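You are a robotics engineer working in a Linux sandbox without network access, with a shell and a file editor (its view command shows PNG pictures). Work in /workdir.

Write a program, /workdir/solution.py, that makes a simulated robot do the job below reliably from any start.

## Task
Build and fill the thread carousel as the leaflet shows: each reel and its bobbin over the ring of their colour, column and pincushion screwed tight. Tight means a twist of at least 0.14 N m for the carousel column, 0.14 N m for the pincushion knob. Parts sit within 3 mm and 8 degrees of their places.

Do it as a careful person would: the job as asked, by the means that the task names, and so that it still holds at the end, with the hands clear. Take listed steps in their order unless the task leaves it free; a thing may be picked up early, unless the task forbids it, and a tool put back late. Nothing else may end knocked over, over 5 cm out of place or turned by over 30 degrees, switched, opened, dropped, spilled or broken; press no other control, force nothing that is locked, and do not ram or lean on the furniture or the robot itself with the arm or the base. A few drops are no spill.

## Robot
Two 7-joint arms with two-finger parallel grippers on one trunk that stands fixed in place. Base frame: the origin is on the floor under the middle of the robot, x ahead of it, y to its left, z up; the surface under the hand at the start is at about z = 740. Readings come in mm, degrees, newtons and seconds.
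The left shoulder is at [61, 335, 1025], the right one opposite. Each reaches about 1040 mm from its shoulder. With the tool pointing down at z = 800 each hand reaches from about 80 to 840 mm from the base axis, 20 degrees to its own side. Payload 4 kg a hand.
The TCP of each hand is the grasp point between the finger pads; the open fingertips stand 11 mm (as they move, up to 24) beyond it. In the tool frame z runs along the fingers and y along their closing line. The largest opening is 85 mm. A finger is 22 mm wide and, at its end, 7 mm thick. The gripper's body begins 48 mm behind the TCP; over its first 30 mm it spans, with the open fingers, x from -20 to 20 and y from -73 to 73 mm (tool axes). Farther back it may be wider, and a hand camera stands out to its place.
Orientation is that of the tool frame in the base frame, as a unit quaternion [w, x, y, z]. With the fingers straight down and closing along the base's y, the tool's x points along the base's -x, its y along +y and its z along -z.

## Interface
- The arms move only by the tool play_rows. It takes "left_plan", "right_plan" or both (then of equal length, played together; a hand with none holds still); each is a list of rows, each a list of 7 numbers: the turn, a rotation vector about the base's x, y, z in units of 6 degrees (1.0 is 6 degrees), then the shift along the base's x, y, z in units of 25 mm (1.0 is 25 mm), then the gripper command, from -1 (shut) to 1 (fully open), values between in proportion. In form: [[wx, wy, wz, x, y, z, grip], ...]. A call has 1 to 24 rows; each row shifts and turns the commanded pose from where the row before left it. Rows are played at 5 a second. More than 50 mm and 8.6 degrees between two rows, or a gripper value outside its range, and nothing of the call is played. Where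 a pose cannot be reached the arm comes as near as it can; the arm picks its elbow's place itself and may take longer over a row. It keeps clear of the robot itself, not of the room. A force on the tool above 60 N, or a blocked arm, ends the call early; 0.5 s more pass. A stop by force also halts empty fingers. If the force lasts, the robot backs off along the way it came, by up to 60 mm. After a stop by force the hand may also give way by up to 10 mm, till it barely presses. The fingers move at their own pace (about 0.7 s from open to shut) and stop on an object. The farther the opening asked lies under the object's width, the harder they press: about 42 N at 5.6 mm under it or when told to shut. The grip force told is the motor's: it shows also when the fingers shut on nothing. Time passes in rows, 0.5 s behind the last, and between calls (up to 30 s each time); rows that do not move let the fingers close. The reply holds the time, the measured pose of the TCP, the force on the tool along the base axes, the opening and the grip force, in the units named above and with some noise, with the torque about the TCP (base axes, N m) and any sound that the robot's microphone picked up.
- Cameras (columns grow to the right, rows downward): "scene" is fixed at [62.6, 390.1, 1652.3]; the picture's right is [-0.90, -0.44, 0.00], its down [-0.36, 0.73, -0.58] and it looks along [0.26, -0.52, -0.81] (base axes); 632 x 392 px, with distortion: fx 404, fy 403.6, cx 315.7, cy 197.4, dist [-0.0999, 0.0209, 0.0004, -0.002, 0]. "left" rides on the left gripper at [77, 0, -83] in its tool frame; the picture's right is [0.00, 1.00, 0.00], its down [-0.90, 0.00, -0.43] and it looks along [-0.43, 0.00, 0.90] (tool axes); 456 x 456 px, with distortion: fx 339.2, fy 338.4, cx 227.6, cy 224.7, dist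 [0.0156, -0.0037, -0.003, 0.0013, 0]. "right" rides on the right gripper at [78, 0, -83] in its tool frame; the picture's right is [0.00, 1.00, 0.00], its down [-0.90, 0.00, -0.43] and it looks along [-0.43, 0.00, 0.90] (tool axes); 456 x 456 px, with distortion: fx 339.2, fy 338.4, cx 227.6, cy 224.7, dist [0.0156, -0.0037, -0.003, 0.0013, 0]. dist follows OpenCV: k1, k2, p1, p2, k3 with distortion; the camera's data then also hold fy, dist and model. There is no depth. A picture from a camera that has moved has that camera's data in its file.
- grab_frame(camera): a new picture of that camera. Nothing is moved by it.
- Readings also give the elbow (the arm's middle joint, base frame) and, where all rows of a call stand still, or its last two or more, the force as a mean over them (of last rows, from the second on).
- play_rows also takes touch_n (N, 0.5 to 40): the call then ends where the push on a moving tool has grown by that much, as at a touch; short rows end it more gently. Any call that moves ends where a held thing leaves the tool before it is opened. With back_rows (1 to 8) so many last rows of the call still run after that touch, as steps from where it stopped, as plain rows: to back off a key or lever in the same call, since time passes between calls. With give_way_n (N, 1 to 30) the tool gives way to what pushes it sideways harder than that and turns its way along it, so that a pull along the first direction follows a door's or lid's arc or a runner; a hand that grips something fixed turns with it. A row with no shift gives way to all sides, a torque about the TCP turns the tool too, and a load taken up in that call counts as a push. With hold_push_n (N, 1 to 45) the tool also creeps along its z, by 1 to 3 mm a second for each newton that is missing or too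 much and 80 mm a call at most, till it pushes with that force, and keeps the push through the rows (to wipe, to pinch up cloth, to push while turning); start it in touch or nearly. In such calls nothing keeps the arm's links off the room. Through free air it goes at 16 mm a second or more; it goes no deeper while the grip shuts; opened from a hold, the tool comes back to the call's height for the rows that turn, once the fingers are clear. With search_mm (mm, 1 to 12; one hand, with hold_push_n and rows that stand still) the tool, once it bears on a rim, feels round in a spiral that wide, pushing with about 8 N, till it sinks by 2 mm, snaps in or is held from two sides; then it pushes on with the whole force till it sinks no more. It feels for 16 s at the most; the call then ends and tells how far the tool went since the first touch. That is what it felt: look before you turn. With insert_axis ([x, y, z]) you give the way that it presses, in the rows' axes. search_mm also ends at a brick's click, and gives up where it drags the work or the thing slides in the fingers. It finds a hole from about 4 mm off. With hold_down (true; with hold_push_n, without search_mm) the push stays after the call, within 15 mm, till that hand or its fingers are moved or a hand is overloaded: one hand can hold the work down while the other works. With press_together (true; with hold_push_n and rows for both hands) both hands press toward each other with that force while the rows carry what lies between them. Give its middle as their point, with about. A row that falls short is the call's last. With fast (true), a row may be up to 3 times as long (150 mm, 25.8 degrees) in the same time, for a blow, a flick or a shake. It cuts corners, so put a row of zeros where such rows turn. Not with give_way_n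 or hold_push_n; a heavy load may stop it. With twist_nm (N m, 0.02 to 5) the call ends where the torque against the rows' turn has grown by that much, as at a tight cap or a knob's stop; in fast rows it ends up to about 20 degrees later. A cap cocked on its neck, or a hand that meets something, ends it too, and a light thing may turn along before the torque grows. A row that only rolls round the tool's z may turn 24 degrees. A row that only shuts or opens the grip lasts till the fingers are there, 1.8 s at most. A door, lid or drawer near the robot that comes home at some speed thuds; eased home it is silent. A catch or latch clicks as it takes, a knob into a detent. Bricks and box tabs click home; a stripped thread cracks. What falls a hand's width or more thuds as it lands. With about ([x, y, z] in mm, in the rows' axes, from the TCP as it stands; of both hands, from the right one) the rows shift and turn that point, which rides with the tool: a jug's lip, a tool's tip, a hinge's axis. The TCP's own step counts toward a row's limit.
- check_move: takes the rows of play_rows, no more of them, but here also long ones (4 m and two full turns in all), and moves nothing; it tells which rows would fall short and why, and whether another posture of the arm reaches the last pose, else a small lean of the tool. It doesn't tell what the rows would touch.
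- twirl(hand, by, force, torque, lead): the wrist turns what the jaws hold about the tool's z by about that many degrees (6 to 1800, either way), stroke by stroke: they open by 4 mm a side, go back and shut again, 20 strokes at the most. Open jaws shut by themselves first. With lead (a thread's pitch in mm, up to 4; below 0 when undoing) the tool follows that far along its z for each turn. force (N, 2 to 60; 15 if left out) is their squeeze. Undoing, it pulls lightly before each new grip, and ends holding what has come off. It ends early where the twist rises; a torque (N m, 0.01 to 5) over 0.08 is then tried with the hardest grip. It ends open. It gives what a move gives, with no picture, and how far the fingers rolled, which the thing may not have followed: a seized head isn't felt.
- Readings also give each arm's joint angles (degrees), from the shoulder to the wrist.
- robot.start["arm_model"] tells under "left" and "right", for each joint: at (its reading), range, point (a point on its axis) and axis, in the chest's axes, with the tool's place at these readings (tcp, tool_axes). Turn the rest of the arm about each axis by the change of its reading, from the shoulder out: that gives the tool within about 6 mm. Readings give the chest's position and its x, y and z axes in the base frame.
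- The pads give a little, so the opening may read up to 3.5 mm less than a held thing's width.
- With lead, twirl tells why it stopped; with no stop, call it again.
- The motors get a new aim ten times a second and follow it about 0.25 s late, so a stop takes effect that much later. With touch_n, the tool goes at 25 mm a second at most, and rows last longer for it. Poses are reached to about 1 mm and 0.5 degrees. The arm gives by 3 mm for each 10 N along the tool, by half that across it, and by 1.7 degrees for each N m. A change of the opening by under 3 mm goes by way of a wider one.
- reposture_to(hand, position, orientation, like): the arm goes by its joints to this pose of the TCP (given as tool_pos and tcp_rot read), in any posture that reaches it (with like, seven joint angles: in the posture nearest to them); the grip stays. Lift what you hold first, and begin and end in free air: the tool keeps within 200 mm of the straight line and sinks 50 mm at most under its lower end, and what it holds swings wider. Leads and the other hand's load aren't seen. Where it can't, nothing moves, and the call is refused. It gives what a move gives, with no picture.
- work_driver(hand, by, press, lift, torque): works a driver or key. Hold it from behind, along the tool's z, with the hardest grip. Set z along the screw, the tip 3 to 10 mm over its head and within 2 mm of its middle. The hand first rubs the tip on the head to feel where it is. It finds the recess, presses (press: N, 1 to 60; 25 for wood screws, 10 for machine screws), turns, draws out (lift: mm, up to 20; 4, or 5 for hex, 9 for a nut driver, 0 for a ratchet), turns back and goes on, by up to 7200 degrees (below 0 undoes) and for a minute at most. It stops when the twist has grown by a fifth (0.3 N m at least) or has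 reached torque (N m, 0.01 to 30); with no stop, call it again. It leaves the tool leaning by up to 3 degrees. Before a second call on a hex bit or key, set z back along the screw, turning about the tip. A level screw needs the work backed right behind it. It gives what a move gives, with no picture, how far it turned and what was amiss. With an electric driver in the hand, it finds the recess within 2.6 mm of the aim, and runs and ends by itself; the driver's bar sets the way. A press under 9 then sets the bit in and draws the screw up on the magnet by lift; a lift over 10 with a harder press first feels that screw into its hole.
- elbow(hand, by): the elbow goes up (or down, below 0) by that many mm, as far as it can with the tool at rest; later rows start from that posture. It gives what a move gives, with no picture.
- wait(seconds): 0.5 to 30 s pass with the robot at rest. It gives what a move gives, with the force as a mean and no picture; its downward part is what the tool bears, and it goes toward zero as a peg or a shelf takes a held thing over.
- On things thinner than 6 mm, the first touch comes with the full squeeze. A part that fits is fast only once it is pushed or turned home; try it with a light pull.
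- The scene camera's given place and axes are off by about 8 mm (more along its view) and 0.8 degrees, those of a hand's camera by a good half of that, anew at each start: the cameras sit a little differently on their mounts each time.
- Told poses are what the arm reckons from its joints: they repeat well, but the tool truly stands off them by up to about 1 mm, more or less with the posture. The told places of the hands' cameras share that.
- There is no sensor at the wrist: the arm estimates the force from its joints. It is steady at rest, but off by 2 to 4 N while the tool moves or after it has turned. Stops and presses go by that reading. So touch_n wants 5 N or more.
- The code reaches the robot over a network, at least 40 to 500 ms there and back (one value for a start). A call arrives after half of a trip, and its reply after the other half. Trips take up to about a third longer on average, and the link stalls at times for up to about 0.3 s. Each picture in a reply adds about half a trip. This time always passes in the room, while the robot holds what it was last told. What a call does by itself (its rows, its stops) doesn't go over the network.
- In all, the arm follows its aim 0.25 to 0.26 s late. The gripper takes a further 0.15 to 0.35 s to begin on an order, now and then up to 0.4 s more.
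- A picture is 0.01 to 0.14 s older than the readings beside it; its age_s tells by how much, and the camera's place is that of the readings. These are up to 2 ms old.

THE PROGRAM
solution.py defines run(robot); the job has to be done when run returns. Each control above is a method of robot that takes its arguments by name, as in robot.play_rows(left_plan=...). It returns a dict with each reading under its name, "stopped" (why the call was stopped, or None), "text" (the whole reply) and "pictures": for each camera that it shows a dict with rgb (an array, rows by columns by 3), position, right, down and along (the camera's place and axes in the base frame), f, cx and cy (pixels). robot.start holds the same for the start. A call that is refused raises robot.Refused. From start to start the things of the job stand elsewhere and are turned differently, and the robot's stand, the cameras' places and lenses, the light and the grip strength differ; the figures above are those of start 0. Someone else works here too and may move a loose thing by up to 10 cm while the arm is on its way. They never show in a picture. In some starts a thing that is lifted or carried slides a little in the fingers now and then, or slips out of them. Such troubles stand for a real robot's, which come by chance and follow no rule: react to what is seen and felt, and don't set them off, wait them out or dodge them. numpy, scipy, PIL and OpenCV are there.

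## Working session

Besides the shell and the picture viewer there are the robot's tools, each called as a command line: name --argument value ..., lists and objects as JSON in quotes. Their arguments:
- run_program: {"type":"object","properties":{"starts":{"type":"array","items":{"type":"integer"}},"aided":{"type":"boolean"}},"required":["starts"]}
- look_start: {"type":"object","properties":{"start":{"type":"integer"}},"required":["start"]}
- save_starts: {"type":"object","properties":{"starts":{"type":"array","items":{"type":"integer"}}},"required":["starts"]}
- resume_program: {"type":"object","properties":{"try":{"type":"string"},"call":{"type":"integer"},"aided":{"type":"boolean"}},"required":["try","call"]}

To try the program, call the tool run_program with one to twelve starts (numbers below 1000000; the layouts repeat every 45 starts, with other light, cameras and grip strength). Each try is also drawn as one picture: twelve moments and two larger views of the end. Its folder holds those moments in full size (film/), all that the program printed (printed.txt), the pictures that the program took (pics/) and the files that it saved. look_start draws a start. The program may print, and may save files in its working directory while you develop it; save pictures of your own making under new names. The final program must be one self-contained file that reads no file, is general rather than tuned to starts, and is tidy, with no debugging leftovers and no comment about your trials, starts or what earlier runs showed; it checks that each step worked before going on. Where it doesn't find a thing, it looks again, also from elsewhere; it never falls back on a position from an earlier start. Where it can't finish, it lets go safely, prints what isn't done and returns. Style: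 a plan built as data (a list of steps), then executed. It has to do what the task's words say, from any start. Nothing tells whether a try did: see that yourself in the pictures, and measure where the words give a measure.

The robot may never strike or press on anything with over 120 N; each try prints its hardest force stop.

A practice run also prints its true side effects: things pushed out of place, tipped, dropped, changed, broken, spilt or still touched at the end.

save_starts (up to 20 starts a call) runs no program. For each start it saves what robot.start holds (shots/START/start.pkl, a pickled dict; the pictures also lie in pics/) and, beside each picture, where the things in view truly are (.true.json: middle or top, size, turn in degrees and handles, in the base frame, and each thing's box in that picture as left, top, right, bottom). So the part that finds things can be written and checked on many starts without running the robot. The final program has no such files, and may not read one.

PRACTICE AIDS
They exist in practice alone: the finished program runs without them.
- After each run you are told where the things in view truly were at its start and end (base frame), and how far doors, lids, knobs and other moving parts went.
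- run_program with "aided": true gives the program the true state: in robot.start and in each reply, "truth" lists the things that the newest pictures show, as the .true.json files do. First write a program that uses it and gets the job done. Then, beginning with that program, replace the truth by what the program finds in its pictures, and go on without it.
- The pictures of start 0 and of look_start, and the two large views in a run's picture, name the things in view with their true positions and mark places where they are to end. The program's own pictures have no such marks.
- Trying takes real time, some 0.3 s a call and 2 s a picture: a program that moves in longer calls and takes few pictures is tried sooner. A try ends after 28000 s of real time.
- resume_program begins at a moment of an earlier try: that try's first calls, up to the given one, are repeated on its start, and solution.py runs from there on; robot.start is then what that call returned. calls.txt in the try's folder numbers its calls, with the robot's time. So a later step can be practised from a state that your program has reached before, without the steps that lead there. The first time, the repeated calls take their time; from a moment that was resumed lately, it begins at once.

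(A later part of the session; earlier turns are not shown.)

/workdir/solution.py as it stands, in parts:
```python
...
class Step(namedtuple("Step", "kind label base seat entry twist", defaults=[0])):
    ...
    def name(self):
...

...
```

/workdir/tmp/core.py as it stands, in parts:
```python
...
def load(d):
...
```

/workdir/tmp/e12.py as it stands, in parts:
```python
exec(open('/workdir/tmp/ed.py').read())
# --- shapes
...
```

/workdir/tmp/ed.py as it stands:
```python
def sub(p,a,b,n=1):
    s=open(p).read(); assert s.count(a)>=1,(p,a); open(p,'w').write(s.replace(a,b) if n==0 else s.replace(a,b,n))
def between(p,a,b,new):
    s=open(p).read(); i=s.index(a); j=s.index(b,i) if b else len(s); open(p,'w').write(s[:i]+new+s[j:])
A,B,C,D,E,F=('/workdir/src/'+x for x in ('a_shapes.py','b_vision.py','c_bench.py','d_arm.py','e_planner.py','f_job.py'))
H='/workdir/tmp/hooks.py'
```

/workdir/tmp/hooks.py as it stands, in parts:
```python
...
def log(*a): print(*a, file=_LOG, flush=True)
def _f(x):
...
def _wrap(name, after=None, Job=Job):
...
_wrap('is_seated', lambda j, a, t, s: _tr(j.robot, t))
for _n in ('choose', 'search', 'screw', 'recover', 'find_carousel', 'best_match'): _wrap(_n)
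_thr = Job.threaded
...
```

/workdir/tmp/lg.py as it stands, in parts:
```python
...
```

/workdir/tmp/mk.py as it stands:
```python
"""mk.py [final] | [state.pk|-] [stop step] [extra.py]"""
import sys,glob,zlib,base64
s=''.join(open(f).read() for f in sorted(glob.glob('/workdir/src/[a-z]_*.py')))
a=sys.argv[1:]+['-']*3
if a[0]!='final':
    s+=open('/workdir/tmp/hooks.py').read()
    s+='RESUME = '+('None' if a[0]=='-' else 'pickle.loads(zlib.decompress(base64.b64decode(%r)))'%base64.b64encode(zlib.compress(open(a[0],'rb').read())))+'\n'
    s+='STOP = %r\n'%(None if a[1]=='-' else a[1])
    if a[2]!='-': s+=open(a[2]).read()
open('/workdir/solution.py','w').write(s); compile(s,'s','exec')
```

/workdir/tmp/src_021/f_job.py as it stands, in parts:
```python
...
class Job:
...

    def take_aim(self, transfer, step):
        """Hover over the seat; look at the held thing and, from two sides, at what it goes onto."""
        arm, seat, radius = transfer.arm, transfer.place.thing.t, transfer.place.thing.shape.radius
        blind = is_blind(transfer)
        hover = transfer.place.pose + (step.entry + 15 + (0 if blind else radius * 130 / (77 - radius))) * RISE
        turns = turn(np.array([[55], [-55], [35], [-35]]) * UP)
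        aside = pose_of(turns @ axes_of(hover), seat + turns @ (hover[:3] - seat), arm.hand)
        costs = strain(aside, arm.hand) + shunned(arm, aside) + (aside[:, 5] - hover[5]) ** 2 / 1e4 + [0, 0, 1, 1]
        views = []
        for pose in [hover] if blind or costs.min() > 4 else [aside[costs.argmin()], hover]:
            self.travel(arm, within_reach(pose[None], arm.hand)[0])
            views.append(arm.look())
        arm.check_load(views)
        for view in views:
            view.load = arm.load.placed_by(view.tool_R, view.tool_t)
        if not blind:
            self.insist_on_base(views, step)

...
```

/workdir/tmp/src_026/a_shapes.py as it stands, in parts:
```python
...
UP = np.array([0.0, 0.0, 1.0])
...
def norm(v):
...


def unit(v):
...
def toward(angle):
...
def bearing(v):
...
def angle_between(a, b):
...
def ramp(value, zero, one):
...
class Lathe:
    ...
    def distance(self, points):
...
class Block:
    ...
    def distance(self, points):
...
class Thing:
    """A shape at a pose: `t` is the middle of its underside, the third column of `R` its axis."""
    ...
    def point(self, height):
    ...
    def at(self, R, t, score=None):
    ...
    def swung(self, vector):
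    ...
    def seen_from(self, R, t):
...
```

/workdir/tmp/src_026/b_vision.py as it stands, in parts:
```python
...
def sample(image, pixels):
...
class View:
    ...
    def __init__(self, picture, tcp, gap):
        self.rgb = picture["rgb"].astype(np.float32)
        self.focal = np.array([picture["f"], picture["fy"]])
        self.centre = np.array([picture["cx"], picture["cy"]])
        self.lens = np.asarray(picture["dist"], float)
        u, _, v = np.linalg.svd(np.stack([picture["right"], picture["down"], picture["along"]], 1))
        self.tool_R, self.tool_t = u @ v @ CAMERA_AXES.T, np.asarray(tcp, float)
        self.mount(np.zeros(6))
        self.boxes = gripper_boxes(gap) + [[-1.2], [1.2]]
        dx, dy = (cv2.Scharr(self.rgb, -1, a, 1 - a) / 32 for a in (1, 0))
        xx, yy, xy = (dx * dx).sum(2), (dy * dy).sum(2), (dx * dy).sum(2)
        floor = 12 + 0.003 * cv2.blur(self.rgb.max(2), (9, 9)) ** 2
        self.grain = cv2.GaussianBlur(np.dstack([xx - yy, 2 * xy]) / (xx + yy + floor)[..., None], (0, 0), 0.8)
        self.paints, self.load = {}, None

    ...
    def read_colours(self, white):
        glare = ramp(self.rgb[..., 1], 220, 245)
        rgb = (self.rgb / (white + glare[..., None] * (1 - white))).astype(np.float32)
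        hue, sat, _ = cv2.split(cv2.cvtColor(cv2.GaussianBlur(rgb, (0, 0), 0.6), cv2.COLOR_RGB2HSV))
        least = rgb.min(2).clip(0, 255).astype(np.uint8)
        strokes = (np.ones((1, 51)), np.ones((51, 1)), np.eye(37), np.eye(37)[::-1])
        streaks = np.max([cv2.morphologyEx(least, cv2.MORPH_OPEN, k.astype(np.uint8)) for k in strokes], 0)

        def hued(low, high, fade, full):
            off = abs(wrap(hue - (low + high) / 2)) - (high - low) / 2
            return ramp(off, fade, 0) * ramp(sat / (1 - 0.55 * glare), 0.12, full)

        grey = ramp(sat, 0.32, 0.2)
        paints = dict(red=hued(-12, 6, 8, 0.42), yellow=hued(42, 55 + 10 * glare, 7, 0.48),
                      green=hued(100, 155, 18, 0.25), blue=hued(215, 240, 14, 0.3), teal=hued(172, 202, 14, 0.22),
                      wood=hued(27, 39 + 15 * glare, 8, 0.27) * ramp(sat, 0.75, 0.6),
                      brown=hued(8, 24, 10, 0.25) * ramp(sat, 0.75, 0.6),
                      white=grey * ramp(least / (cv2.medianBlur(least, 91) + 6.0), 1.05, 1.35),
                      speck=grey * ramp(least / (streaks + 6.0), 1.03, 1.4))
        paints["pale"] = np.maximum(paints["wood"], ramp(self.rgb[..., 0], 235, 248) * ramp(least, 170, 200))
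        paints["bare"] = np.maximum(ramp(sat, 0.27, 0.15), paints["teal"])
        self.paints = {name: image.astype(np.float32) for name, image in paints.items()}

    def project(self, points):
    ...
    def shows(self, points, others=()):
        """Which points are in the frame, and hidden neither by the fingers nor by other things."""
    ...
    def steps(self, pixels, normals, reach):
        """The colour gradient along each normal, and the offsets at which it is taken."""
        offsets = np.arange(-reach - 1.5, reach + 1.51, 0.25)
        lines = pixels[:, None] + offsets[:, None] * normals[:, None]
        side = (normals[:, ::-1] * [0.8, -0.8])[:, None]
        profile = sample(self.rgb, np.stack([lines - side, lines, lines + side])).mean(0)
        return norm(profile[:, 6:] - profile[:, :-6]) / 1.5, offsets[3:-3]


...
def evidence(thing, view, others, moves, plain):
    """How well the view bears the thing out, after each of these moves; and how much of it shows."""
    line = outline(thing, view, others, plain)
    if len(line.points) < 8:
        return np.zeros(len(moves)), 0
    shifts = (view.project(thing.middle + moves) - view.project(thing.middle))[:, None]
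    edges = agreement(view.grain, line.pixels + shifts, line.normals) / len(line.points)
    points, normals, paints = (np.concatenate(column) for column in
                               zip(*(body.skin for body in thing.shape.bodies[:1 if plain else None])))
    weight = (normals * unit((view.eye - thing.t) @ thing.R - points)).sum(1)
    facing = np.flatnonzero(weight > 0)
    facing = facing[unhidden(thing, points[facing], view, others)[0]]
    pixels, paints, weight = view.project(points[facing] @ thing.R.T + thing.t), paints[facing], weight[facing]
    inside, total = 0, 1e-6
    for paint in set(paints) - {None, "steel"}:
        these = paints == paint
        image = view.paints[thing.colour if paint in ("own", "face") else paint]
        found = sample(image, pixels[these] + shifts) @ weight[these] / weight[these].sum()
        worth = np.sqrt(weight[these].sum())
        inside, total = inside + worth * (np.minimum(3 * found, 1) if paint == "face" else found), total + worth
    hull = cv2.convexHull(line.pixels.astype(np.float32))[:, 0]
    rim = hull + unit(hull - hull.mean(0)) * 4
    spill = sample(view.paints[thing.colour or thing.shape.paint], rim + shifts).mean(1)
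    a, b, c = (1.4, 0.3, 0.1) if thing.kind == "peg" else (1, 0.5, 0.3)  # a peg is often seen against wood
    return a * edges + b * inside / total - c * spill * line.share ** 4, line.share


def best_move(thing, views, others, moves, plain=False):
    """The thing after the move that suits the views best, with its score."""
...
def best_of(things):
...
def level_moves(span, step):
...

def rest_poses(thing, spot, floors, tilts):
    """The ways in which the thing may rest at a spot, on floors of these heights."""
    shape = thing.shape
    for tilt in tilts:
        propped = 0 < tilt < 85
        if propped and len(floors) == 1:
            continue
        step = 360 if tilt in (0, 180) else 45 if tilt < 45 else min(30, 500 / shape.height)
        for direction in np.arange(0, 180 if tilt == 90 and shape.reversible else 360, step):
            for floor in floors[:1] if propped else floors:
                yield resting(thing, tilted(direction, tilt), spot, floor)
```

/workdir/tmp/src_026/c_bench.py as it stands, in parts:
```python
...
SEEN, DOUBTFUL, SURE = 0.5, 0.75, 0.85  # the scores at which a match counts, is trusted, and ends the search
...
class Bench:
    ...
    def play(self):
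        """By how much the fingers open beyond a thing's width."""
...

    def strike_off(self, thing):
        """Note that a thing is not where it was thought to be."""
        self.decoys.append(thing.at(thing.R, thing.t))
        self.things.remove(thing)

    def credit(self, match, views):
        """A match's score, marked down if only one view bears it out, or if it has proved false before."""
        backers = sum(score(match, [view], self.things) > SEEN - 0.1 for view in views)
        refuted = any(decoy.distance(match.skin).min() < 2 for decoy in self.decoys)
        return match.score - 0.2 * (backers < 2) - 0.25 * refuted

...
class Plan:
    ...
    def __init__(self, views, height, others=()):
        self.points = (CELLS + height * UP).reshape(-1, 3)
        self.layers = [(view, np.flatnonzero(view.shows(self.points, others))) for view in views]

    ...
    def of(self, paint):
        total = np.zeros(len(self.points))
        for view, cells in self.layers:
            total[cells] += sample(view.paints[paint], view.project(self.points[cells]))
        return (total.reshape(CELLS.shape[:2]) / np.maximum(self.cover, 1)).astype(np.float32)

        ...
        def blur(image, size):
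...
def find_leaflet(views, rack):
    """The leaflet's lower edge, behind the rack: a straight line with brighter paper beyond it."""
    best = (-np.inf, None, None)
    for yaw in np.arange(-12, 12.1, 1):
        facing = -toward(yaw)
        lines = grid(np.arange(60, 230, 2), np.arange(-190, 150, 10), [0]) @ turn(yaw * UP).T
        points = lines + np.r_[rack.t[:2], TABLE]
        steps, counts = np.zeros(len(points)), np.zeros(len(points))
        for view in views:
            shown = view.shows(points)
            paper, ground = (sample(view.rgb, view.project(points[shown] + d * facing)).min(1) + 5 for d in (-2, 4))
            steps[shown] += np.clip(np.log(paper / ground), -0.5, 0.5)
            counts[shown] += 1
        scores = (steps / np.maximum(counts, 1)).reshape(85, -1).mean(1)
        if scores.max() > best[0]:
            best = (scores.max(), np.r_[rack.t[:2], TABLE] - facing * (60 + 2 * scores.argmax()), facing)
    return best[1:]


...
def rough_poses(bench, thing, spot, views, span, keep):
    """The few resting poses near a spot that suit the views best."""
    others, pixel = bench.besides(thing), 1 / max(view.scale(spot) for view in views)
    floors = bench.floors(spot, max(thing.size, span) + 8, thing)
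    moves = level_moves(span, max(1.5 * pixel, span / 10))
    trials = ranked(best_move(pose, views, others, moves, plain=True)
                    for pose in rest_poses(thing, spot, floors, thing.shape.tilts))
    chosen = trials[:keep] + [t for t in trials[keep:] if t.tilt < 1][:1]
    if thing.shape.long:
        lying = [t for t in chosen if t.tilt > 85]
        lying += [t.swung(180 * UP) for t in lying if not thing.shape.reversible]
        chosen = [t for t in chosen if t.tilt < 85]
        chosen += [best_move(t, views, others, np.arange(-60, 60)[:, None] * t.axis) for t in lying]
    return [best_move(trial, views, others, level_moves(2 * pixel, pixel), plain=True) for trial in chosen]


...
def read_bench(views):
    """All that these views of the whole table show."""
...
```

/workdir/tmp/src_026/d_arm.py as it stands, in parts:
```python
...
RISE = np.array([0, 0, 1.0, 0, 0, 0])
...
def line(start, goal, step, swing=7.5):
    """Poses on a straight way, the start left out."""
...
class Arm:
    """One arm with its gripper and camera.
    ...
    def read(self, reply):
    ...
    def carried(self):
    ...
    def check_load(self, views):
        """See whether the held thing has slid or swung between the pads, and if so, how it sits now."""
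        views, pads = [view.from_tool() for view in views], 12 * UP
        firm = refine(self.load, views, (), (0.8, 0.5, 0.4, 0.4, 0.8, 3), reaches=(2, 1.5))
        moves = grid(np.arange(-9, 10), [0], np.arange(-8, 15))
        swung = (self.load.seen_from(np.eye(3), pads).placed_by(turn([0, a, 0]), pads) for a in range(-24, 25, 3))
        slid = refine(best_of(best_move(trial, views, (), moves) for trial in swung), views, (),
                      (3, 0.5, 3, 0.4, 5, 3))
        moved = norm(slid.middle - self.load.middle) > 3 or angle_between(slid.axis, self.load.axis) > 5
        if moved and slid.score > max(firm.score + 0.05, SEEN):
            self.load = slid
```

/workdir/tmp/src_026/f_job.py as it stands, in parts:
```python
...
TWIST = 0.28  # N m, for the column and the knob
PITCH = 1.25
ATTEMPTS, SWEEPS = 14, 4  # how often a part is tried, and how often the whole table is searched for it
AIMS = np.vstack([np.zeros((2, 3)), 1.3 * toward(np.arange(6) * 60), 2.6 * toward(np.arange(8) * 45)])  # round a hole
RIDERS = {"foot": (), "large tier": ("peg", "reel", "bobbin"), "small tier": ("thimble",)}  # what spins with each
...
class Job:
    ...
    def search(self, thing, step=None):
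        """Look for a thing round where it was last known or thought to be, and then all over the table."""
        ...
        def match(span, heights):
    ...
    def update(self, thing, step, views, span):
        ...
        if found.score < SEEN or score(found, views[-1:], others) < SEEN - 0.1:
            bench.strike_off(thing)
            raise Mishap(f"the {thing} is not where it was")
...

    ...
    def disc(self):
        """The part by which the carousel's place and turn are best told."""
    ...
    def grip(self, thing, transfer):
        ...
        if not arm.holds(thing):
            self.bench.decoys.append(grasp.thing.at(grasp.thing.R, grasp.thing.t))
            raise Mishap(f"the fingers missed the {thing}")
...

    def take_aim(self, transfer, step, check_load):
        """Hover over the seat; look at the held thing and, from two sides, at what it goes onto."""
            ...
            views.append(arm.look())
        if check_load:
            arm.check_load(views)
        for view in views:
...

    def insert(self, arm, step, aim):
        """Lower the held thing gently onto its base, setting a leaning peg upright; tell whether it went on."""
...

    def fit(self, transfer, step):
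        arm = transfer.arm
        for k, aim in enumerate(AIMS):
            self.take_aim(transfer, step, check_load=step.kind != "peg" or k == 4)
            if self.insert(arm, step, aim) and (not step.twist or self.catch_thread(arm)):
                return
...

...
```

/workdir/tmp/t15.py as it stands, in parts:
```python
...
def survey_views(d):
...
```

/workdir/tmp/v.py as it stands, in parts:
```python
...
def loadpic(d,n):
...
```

```bash
cd /workdir && python3 - <<'E'
exec(open('tmp/ed.py').read())
sub(B,'''        self.rgb = picture["rgb"].astype(np.float32)''','''        self.rgb = np.asarray(picture["rgb"], np.uint8)''')
sub(B,"cv2.Scharr(self.rgb, -1, a, 1 - a)","cv2.Scharr(self.rgb, cv2.CV_32F, a, 1 - a)")
sub(B,"cv2.blur(self.rgb.max(2), (9, 9))","cv2.blur(np.float32(self.rgb.max(2)), (9, 9))")
sub(B,"        glare = ramp(self.rgb[..., 1], 220, 245)\n        rgb = (self.rgb / (white + glare[..., None] * (1 - white))).astype(np.float32)",
"        raw = np.float32(self.rgb)\n        glare = ramp(raw[..., 1], 220, 245)\n        rgb = np.float32(raw / (white + glare[..., None] * (1 - white)))")
sub(B,"ramp(self.rgb[..., 0], 235, 248)","ramp(raw[..., 0], 235, 248)")
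sub(B,"""        self.paints = {name: image.astype(np.float32) for name, image in paints.items()}
""","""        self.paints = {name: np.uint8(255 * image + 0.5) for name, image in paints.items()}

    def likeness(self, paint, pixels):
        \"\"\"How much these pixels look like a paint, from 0 to 1.\"\"\"
        return sample(self.paints[paint], pixels) / np.float32(255)
""")
sub(B,"sample(self.rgb, np.stack(","sample(np.float32(self.rgb), np.stack(")
sub(B,"""        image = view.paints[thing.colour if paint in ("own", "face") else paint]
        found = sample(image, pixels[these] + shifts) @ weight[these] / weight[these].sum()
""","""        alike = view.likeness(thing.colour if paint in ("own", "face") else paint, pixels[these] + shifts)
        found = alike @ weight[these] / weight[these].sum()
""")
sub(B,"sample(view.paints[thing.colour or thing.shape.paint], rim + shifts)","view.likeness(thing.colour or thing.shape.paint, rim + shifts)")
sub(C,"sample(view.paints[paint], view.project(self.points[cells]))","view.likeness(paint, view.project(self.points[cells]))")
sub(C,"""            paper, ground = (sample(view.rgb, view.project(points[shown] + d * facing)).min(1) + 5 for d in (-2, 4))""",
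"""            paper, ground = (sample(view.rgb, view.project(points[shown] + d * facing)).min(1) + 5.0 for d in (-2, 4))""")
sub(C,"np.flatnonzero(view.shows(self.points, others)))","np.int32(np.flatnonzero(view.shows(self.points, others))))")
# yaw trim
sub(B,'''def rest_poses(thing''','''def compass_step(shape, tilt):
    """How far apart the directions are tried in which a tilted thing may point."""
    return 45 if tilt < 45 else min(30, 500 / shape.height)


def rest_poses(thing''')
sub(B,"step = 360 if tilt in (0, 180) else 45 if tilt < 45 else min(30, 500 / shape.height)","step = 360 if tilt in (0, 180) else compass_step(shape, tilt)")
sub(C,'''    return [best_move(trial, views, others, level_moves(2 * pixel, pixel), plain=True) for trial in chosen]
''','''
    def trimmed(trial):
        swings = np.arange(-2, 3) * compass_step(thing.shape, trial.tilt) / 5 if 1 < trial.tilt < 179 else [0]
        return best_of(best_move(trial.swung(swing * UP), views, others, level_moves(4 * pixel, pixel), plain=True)
                       for swing in swings)

    return [trimmed(trial) for trial in chosen]
''')
# doubt
sub(C,'''    def strike_off(self, thing):
        """Note that a thing is not where it was thought to be."""
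        self.decoys.append(thing.at(thing.R, thing.t))
        self.things.remove(thing)
''','''    def refuted(self, match):
        return any(decoy.distance(match.skin).min() < 2 for decoy in self.decoys)

    def doubt(self, thing, surely):
        """Note that a thing did not prove to be in its place; give that up if it was a poor match or failed before."""
        if surely or thing.score < DOUBTFUL or self.refuted(thing):
            self.things.remove(thing)
        self.decoys.append(thing.at(thing.R, thing.t))
''')
sub(C,'''        refuted = any(decoy.distance(match.skin).min() < 2 for decoy in self.decoys)
        return match.score - 0.2 * (backers < 2) - 0.25 * refuted''','''        return match.score - 0.2 * (backers < 2) - 0.25 * self.refuted(match)''')
sub(F,"bench.strike_off(thing)","bench.doubt(thing, surely=True)")
sub(F,"self.bench.decoys.append(grasp.thing.at(grasp.thing.R, grasp.thing.t))","self.bench.doubt(thing, surely=False)")
# check_load
sub(D,'''        moved = norm(slid.middle - self.load.middle) > 3 or angle_between(slid.axis, self.load.axis) > 5
''','''        across = norm(np.cross(slid.middle - self.load.middle, unit(self.load.middle - views[0].eye)))
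        moved = across > 1.8 or angle_between(slid.axis, self.load.axis) > 5
''')
sub(F,"def take_aim(self, transfer, step, check_load):","def take_aim(self, transfer, step):")
sub(F,"        if check_load:\n            arm.check_load(views)","        if step.kind != \"peg\":\n            arm.check_load(views)")
sub(F,'''    def fit(self, transfer, step):
        arm = transfer.arm
        for k, aim in enumerate(AIMS):
            self.take_aim(transfer, step, check_load=step.kind != "peg" or k == 4)
''','''    def gauge(self, arm, step):
        """Press a peg, whose end does not show against wood, beside its hole: has it slid down between the pads?"""
        seat = self.seat(step).t
        self.insert(arm, step, 7 * toward(bearing(seat - self.disc.t)))
        slid = max(arm.carried.t[2] - seat[2] - step.entry + GIVE, 0)
        arm.load = arm.load.at(arm.load.R, arm.load.t - slid * arm.load.axis)
        arm.play(line(arm.pose, arm.pose + 15 * RISE, 5))

    def fit(self, transfer, step):
        arm = transfer.arm
        for k, aim in enumerate(AIMS):
            if k == 2 and step.kind == "peg":
                self.gauge(arm, step)
            self.take_aim(transfer, step)
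''')
sub(F,"np.zeros((2, 3)), 1.3","np.zeros((3, 3)), 1.3")
sub(F,"PITCH = 1.25\n","PITCH = 1.25\nGIVE = 2.0  # how far the arm yields as it presses a part on\n")
sub(H,"for _n in ('choose',","_wrap('gauge', lambda j, a, s: _f(a.load))\nfor _n in ('choose',")
E
python3 tmp/mk.py && awk 'length>120{print FILENAME": "FNR}' src/*.py; python3 tmp/t37.py runs/026_start280; python3 tmp/t39.py | head -3
```

```text
import 97.58203125
views 164.6640625
cal 171.51171875 174.02734375
cal 189.12109375 188.97265625
developed 205.4453125 205.22265625
22 32.284382213 229.25 295.9765625
[{'name': 'steel bobbin', 'centre': [295.0, -83.0, 750.0], 'size': [20.0, 20.0, 12.0], 'yaw': -165.0, 'tilt': 90, 'foot_top_z': [736.0, 764.0]}] [295.3 -85.2 750.1] 118.56882147773727
[294.6 -84.6 749.7] 107.9944190798759 0.870458261512878
-20 [ 1. -1.  0.] 0.64 [ 0.9 -1.   0. ] 92 0.71 [0.59, 0.74]
```

```bash
cd /workdir && cat > tmp/t42.py <<'E'
exec(open('/workdir/tmp/t15.py').read().split("if __name__=='__main__' and sys.argv[0].endswith('t15")[0])
for d in sys.argv[1:]:
    V=survey_views(d)[:16]; t0=time.process_time(); b=read_bench(V); dt=time.process_time()-t0
    n0=int(re.search(r'== washer after call (\d+)',open(d+'/log.txt').read())[1]); old=[Thing(*t) for t in pickle.load(open(f'{d}/state_{n0}.pk','rb'))['things']]
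    out=[]
    for t in old:
        c=min([x for x in b.things if (x.kind,x.colour)==(t.kind,t.colour)],key=lambda x:norm(x.middle-t.middle),default=None)
        if c is None or norm(c.middle-t.middle)>2.5 or abs(c.tilt-t.tilt)>8: out.append('%s %s t%.0f -> %s'%(t,t.middle,t.tilt,c and (c.middle,round(c.tilt),round(c.score,2))))
    print(d[-3:],len(old),len(b.things),'%.0fs min %.2f'%(dt,min(t.score for t in b.things)),out,flush=True)
E
(python3 tmp/t42.py runs/026_start{271,274,277,284,288} > tmp/o1 2>&1 &  python3 tmp/t42.py runs/026_start{291,296,300,304,308} > tmp/o2 2>&1; wait); cat tmp/o1 tmp/o2 | cut -c1-600
```

```text
271 22 22 31s min 0.73 []
274 22 22 35s min 0.81 []
277 22 22 44s min 0.71 []
284 22 22 33s min 0.80 []
288 22 22 22s min 0.77 []
291 22 22 35s min 0.79 []
296 22 22 29s min 0.72 []
300 22 22 27s min 0.75 []
304 22 22 31s min 0.78 []
308 22 22 21s min 0.76 []
```

```bash
cd /workdir && cat > tmp/t43.py <<'E'
exec(open('/workdir/tmp/t19.py').read().split("if sys.argv[0].endswith('t19")[0])
for d,ns in (('026_start304',(355,358)),('026_start300',(99,102)),('023_start181',(100,103)),('023_start211',(99,102)),('025_start240',(1496,1499)),('023_start181',(609,)),('023_start183',(486,)),('025_start252',(624,627)),('025_start252',(836,839)),('026_start308',(549,552))):
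    d='runs/'+d; vs=[loadpic(d,n) for n in ns]; a=Arm(R,vs[0].hand); a.load=vs[0].load.seen_from(vs[0].tool_R,vs[0].tool_t); t0=a.load
    a.check_load(vs); print(d[-12:],t0,(a.load.t-t0.t).round(1),'%.0f'%(a.load.tilt-t0.tilt))
E
python3 tmp/t43.py
```

```text
026_start304 blue bobbin [0. 0. 0.] 0
026_start300 column [0. 0. 0.] 0
023_start181 column [0. 0. 0.] 0
023_start211 column [0. 0. 0.] 0
025_start240 blue bobbin [-8.6  0.1  0.2] -2
023_start181 knob [ 6.6 -0.5 -0.6] -12
023_start183 knob [-6.3 -0.   1.4] -11
025_start252 yellow bobbin [-1.1 -0.  -3. ] -1
025_start252 thimble [0. 0. 0.] 0
026_start308 red reel [0. 0. 0.] 0
```

```bash
cd /workdir && python3 tmp/lg.py 025_start252 828 866 | grep -v choose | cut -c1-180 | head -24; python3 tmp/v.py runs/025_start252 836:70:228:300 839:70:228:300 856:70:228:300
```

```text
 #831 2047s l {touch_n: 7} n6 [568.9, 28.7, 774.0] F [-0.3, -1.2, 2.5] g 26.7 0.0 
 grip (<thimble [575.9 26.8 746.9] tilt 0.0 s 0.96>) <thimble [3.9 0 28.3] tilt 172.9 s 0.96>  
 #833 2050s l {touch_n: 14} n5 [569.1, 29.2, 794.4] F [0.3, 0.9, -0.9] g 19.5 26.0 
 check_load ((v836, v839)) <thimble [3.7 -0.1 23 ] tilt 145.3 s 0.80>[32.6 0.2 -47.1]  
 follow_carousel ((v836, v839), first thimble) -> True <small tier [521.2 178.1 869.7] tilt 0.5 s 0.73>[0.5 -0.1] spin 132.8 cpu 3.3 
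 #841 2068s l {touch_n: 6} n8 [558.7, 210.4, 902.4] F [0.2, 0.5, 0.4] g 19.5 24.6 stopped in row 8 (left hand): TOUCH 
 #842 2071s l {hold_push_n: 8} n10 [558.5, 210.5, 902.2] F [1.3, 1.5, 7.9] g 19.5 25.0 
 insert (left, first thimble, [0 0 0.]) -> False off [0.6 0.5 7.8]  
 check_load ((v846, v849)) <thimble [3.7 -0.1 23 ] tilt 145.3 s 0.80>[32.6 0.2 -47.1]  
 follow_carousel ((v846, v849), first thimble) -> True <small tier [521.2 177.9 869.7] tilt 0.5 s 0.73>[0.5 -0.1] spin 132.7 cpu 3.4 
 #851 2090s l {touch_n: 6} n8 [557.3, 211.3, 901.9] F [-0.1, -0.1, 0.9] g 19.1 25.3 stopped in row 8 (left hand): TOUCH 
 #852 2093s l {hold_push_n: 8} n10 [557.5, 211.3, 901.7] F [-0.6, 1.4, 7.6] g 19.1 24.9 
 insert (left, first thimble, [0 0 0.]) -> False off [0.3 0.6 7.3]  
 check_load ((v856, v859)) <thimble [1.2 -0.2 26.4] tilt 148.6 s 0.84>[29.8 0.5 -48.9]  
 follow_carousel ((v856, v859), first thimble) -> True <small tier [521.4 177.9 869.7] tilt 0.5 s 0.73>[0.5 -0.1] spin 132.8 cpu 3.4 
 #861 2112s l {touch_n: 6} n8 [557.3, 209.8, 902.3] F [0.1, -1.4, 1.6] g 19.1 24.9 stopped in row 8 (left hand): TOUCH 
 #862 2115s l {hold_push_n: 8} n10 [557.6, 209.9, 902.1] F [-0.8, -0.8, 7.8] g 19.1 24.7 
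 insert (left, first thimble, [1.3 0 0 ]) -> True off [1.2 -0.2 2.8]  
 follow_carousel ((v865), first thimble) -> True <small tier [521.3 177.2 869.7] tilt 0.5 s 0.73>[0.5 -0.1] spin 132.9 cpu 1.8 
 is_seated (left, <thimble [544.7 197.6 877.5] tilt 0.8 s 0.90>, first thimble) -> True cpu 1.9 
== second thimble after call 865 at 2119s 
```

View /workdir/tmp/a.png

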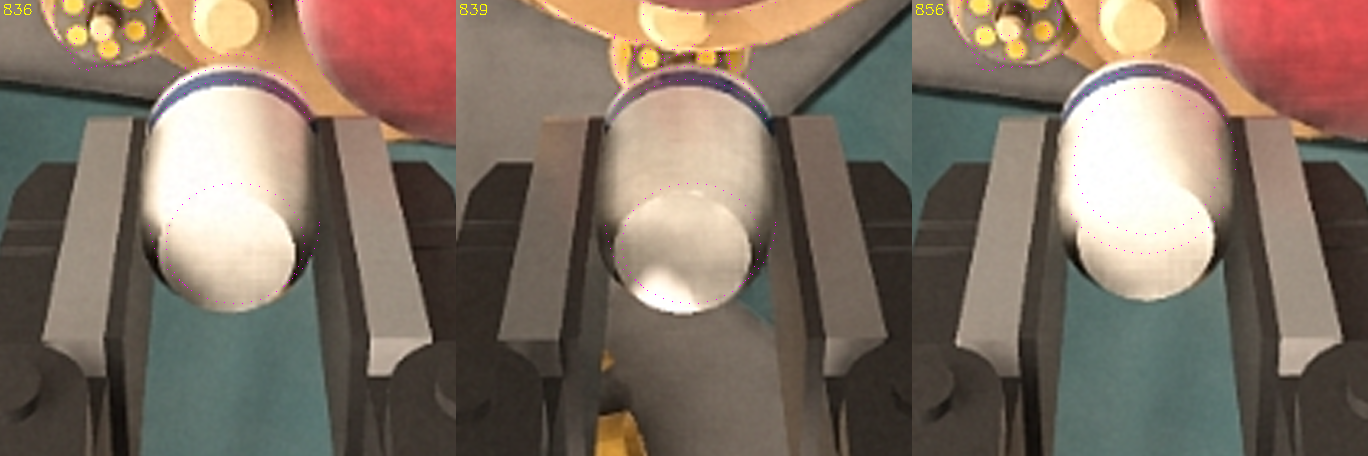

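```bash
cd /workdir; cat tmp/mk.py; python3 tmp/mk.py final; wc solution.py src/*.py; awk 'length>120' solution.py | wc -l
```

```text
"""mk.py [final] | [state.pk|-] [stop step] [extra.py]"""
import sys,glob,zlib,base64
s=''.join(open(f).read() for f in sorted(glob.glob('/workdir/src/[a-z]_*.py')))
a=sys.argv[1:]+['-']*3
if a[0]!='final':
    s+=open('/workdir/tmp/hooks.py').read()
    s+='RESUME = '+('None' if a[0]=='-' else 'pickle.loads(zlib.decompress(base64.b64decode(%r)))'%base64.b64encode(zlib.compress(open(a[0],'rb').read())))+'\n'
    s+='STOP = %r\n'%(None if a[1]=='-' else a[1])
    if a[2]!='-': s+=open(a[2]).read()
open('/workdir/solution.py','w').write(s); compile(s,'s','exec')
  1993  12292  99176 solution.py
   301   1731  13274 src/a_shapes.py
   424   2948  22100 src/b_vision.py
   314   1855  15216 src/c_bench.py
   169    937   7929 src/d_arm.py
   198   1521  11075 src/e_planner.py
   587   3300  29582 src/f_job.py
  3986  24584 198352 total
0
```

```bash
cd /workdir; cat > tmp/lint.py <<'EOF'
import ast,sys,re,builtins
src=open('solution.py').read()
t=ast.parse(src)
defs=[]
for n in t.body:
    if isinstance(n,(ast.FunctionDef,ast.ClassDef)):
        defs.append(n.name)
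        if isinstance(n,ast.ClassDef):
            for m in n.body:
                if isinstance(m,ast.FunctionDef) and not m.name.startswith('__'): defs.append(m.name)
    elif isinstance(n,ast.Assign):
        for tg in n.targets:
            for x in ast.walk(tg):
                if isinstance(x,ast.Name): defs.append(x.id)
    elif isinstance(n,(ast.Import,ast.ImportFrom)):
        for a in n.names: defs.append((a.asname or a.name).split('.')[0])
for d in defs:
    if len(re.findall(r'\b'+re.escape(d)+r'\b',src))<2: print('unused',d)
# unused locals
for f in ast.walk(t):
    if isinstance(f,ast.FunctionDef):
        st=set();ld=set()
        for x in ast.walk(f):
            if isinstance(x,ast.Name):
                (st if isinstance(x.ctx,ast.Store) else ld).add(x.id)
        for a in f.args.args: 
            if a.arg!='self' and a.arg not in ld: print('unused arg',f.name,a.arg)
        for s in st-ld:
            if not s.startswith('_'): print('unused local',f.name,s)
# undefined globals
import symtable
top=symtable.symtable(src,'solution.py','exec')
names=set(top.get_identifiers())
def walk(s):
    for y in s.get_symbols():
        if s is not top and y.is_global() and y.get_name() not in names and not hasattr(builtins,y.get_name()): print('undefined',s.get_name(),y.get_name())
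    for c in s.get_children(): walk(c)
walk(top)
# attributes stored but never read
st=set();ld=set()
for x in ast.walk(t):
    if isinstance(x,ast.Attribute): (st if isinstance(x.ctx,ast.Store) else ld).add(x.attr)
print('attrs never read',st-ld)
EOF
python3 tmp/lint.py; grep -n -i -E "trial|start [0-9]|earlier run|debug|TODO|truth|pickle|open\(" solution.py
```

```text
unused arg edges eye
attrs never read set()
480:    trials = []
484:        trials.append((scores.max(), pixels + shifts[scores.argmax()]))
485:    goal = max(trials, key=lambda trial: trial[0])[1]
599:            trial = posed(x)
600:            return (np.concatenate([((view.project(line.points @ trial.R.T + trial.t) - goal) * line.normals).sum(1)
692:    def near(trials, step):
694:        return ranked(best_move(trial, views, others, moves, plain=True) for trial in trials)
698:    for trial in near((thing.about_middle(R, thing.middle) for R in turns), 15)[:4]:
700:            trial = near((trial.swung(trial.R @ swing) for swing in level_moves(step, step)), step)[0]
701:        yield refine(best_spin(trial, views, others), views, others, FREE)
871:    trials = (best_move(Thing(kind, None, turn(yaw * UP), np.r_[spot[:2], height]), views, others,
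873:    return refine(best_of(trials), views, others, (5, 5, 0.3, 0.02, 0.02, 5), reaches=(5, 3, 2))
920:    trials = ranked(best_move(pose, views, others, moves, plain=True)
922:    chosen = trials[:keep] + [t for t in trials[keep:] if t.tilt < 1][:1]
929:    def trimmed(trial):
930:        swings = np.arange(-2, 3) * compass_step(thing.shape, trial.tilt) / 5 if 1 < trial.tilt < 179 else [0]
931:        return best_of(best_move(trial.swung(swing * UP), views, others, level_moves(4 * pixel, pixel), plain=True)
934:    return [trimmed(trial) for trial in chosen]
940:    for trial in rough_poses(bench, thing, spot, views, span, keep):
941:        trial = best_spin(trial, views, others)
942:        if abs(wrap(trial.tilt, 90)) < 1:
943:            results.append(refine(trial, views, others, ON_LEVEL))
945:        if 1 < trial.tilt < 179:
946:            results.append(refine(trial, views, others, (5, 5, 1.5, 8, 8, 10)))
1203:        slid = refine(best_of(best_move(trial, views, (), moves) for trial in swung), views, (),
1609:            trial = best_move(seat, views, others, grid(*[np.arange(-span, span + 1)] * 2, heights), plain=True)
1610:            return refine(best_spin(trial, views, others), views, others, (1, 1, 0.3, 1, 1, 5))
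```

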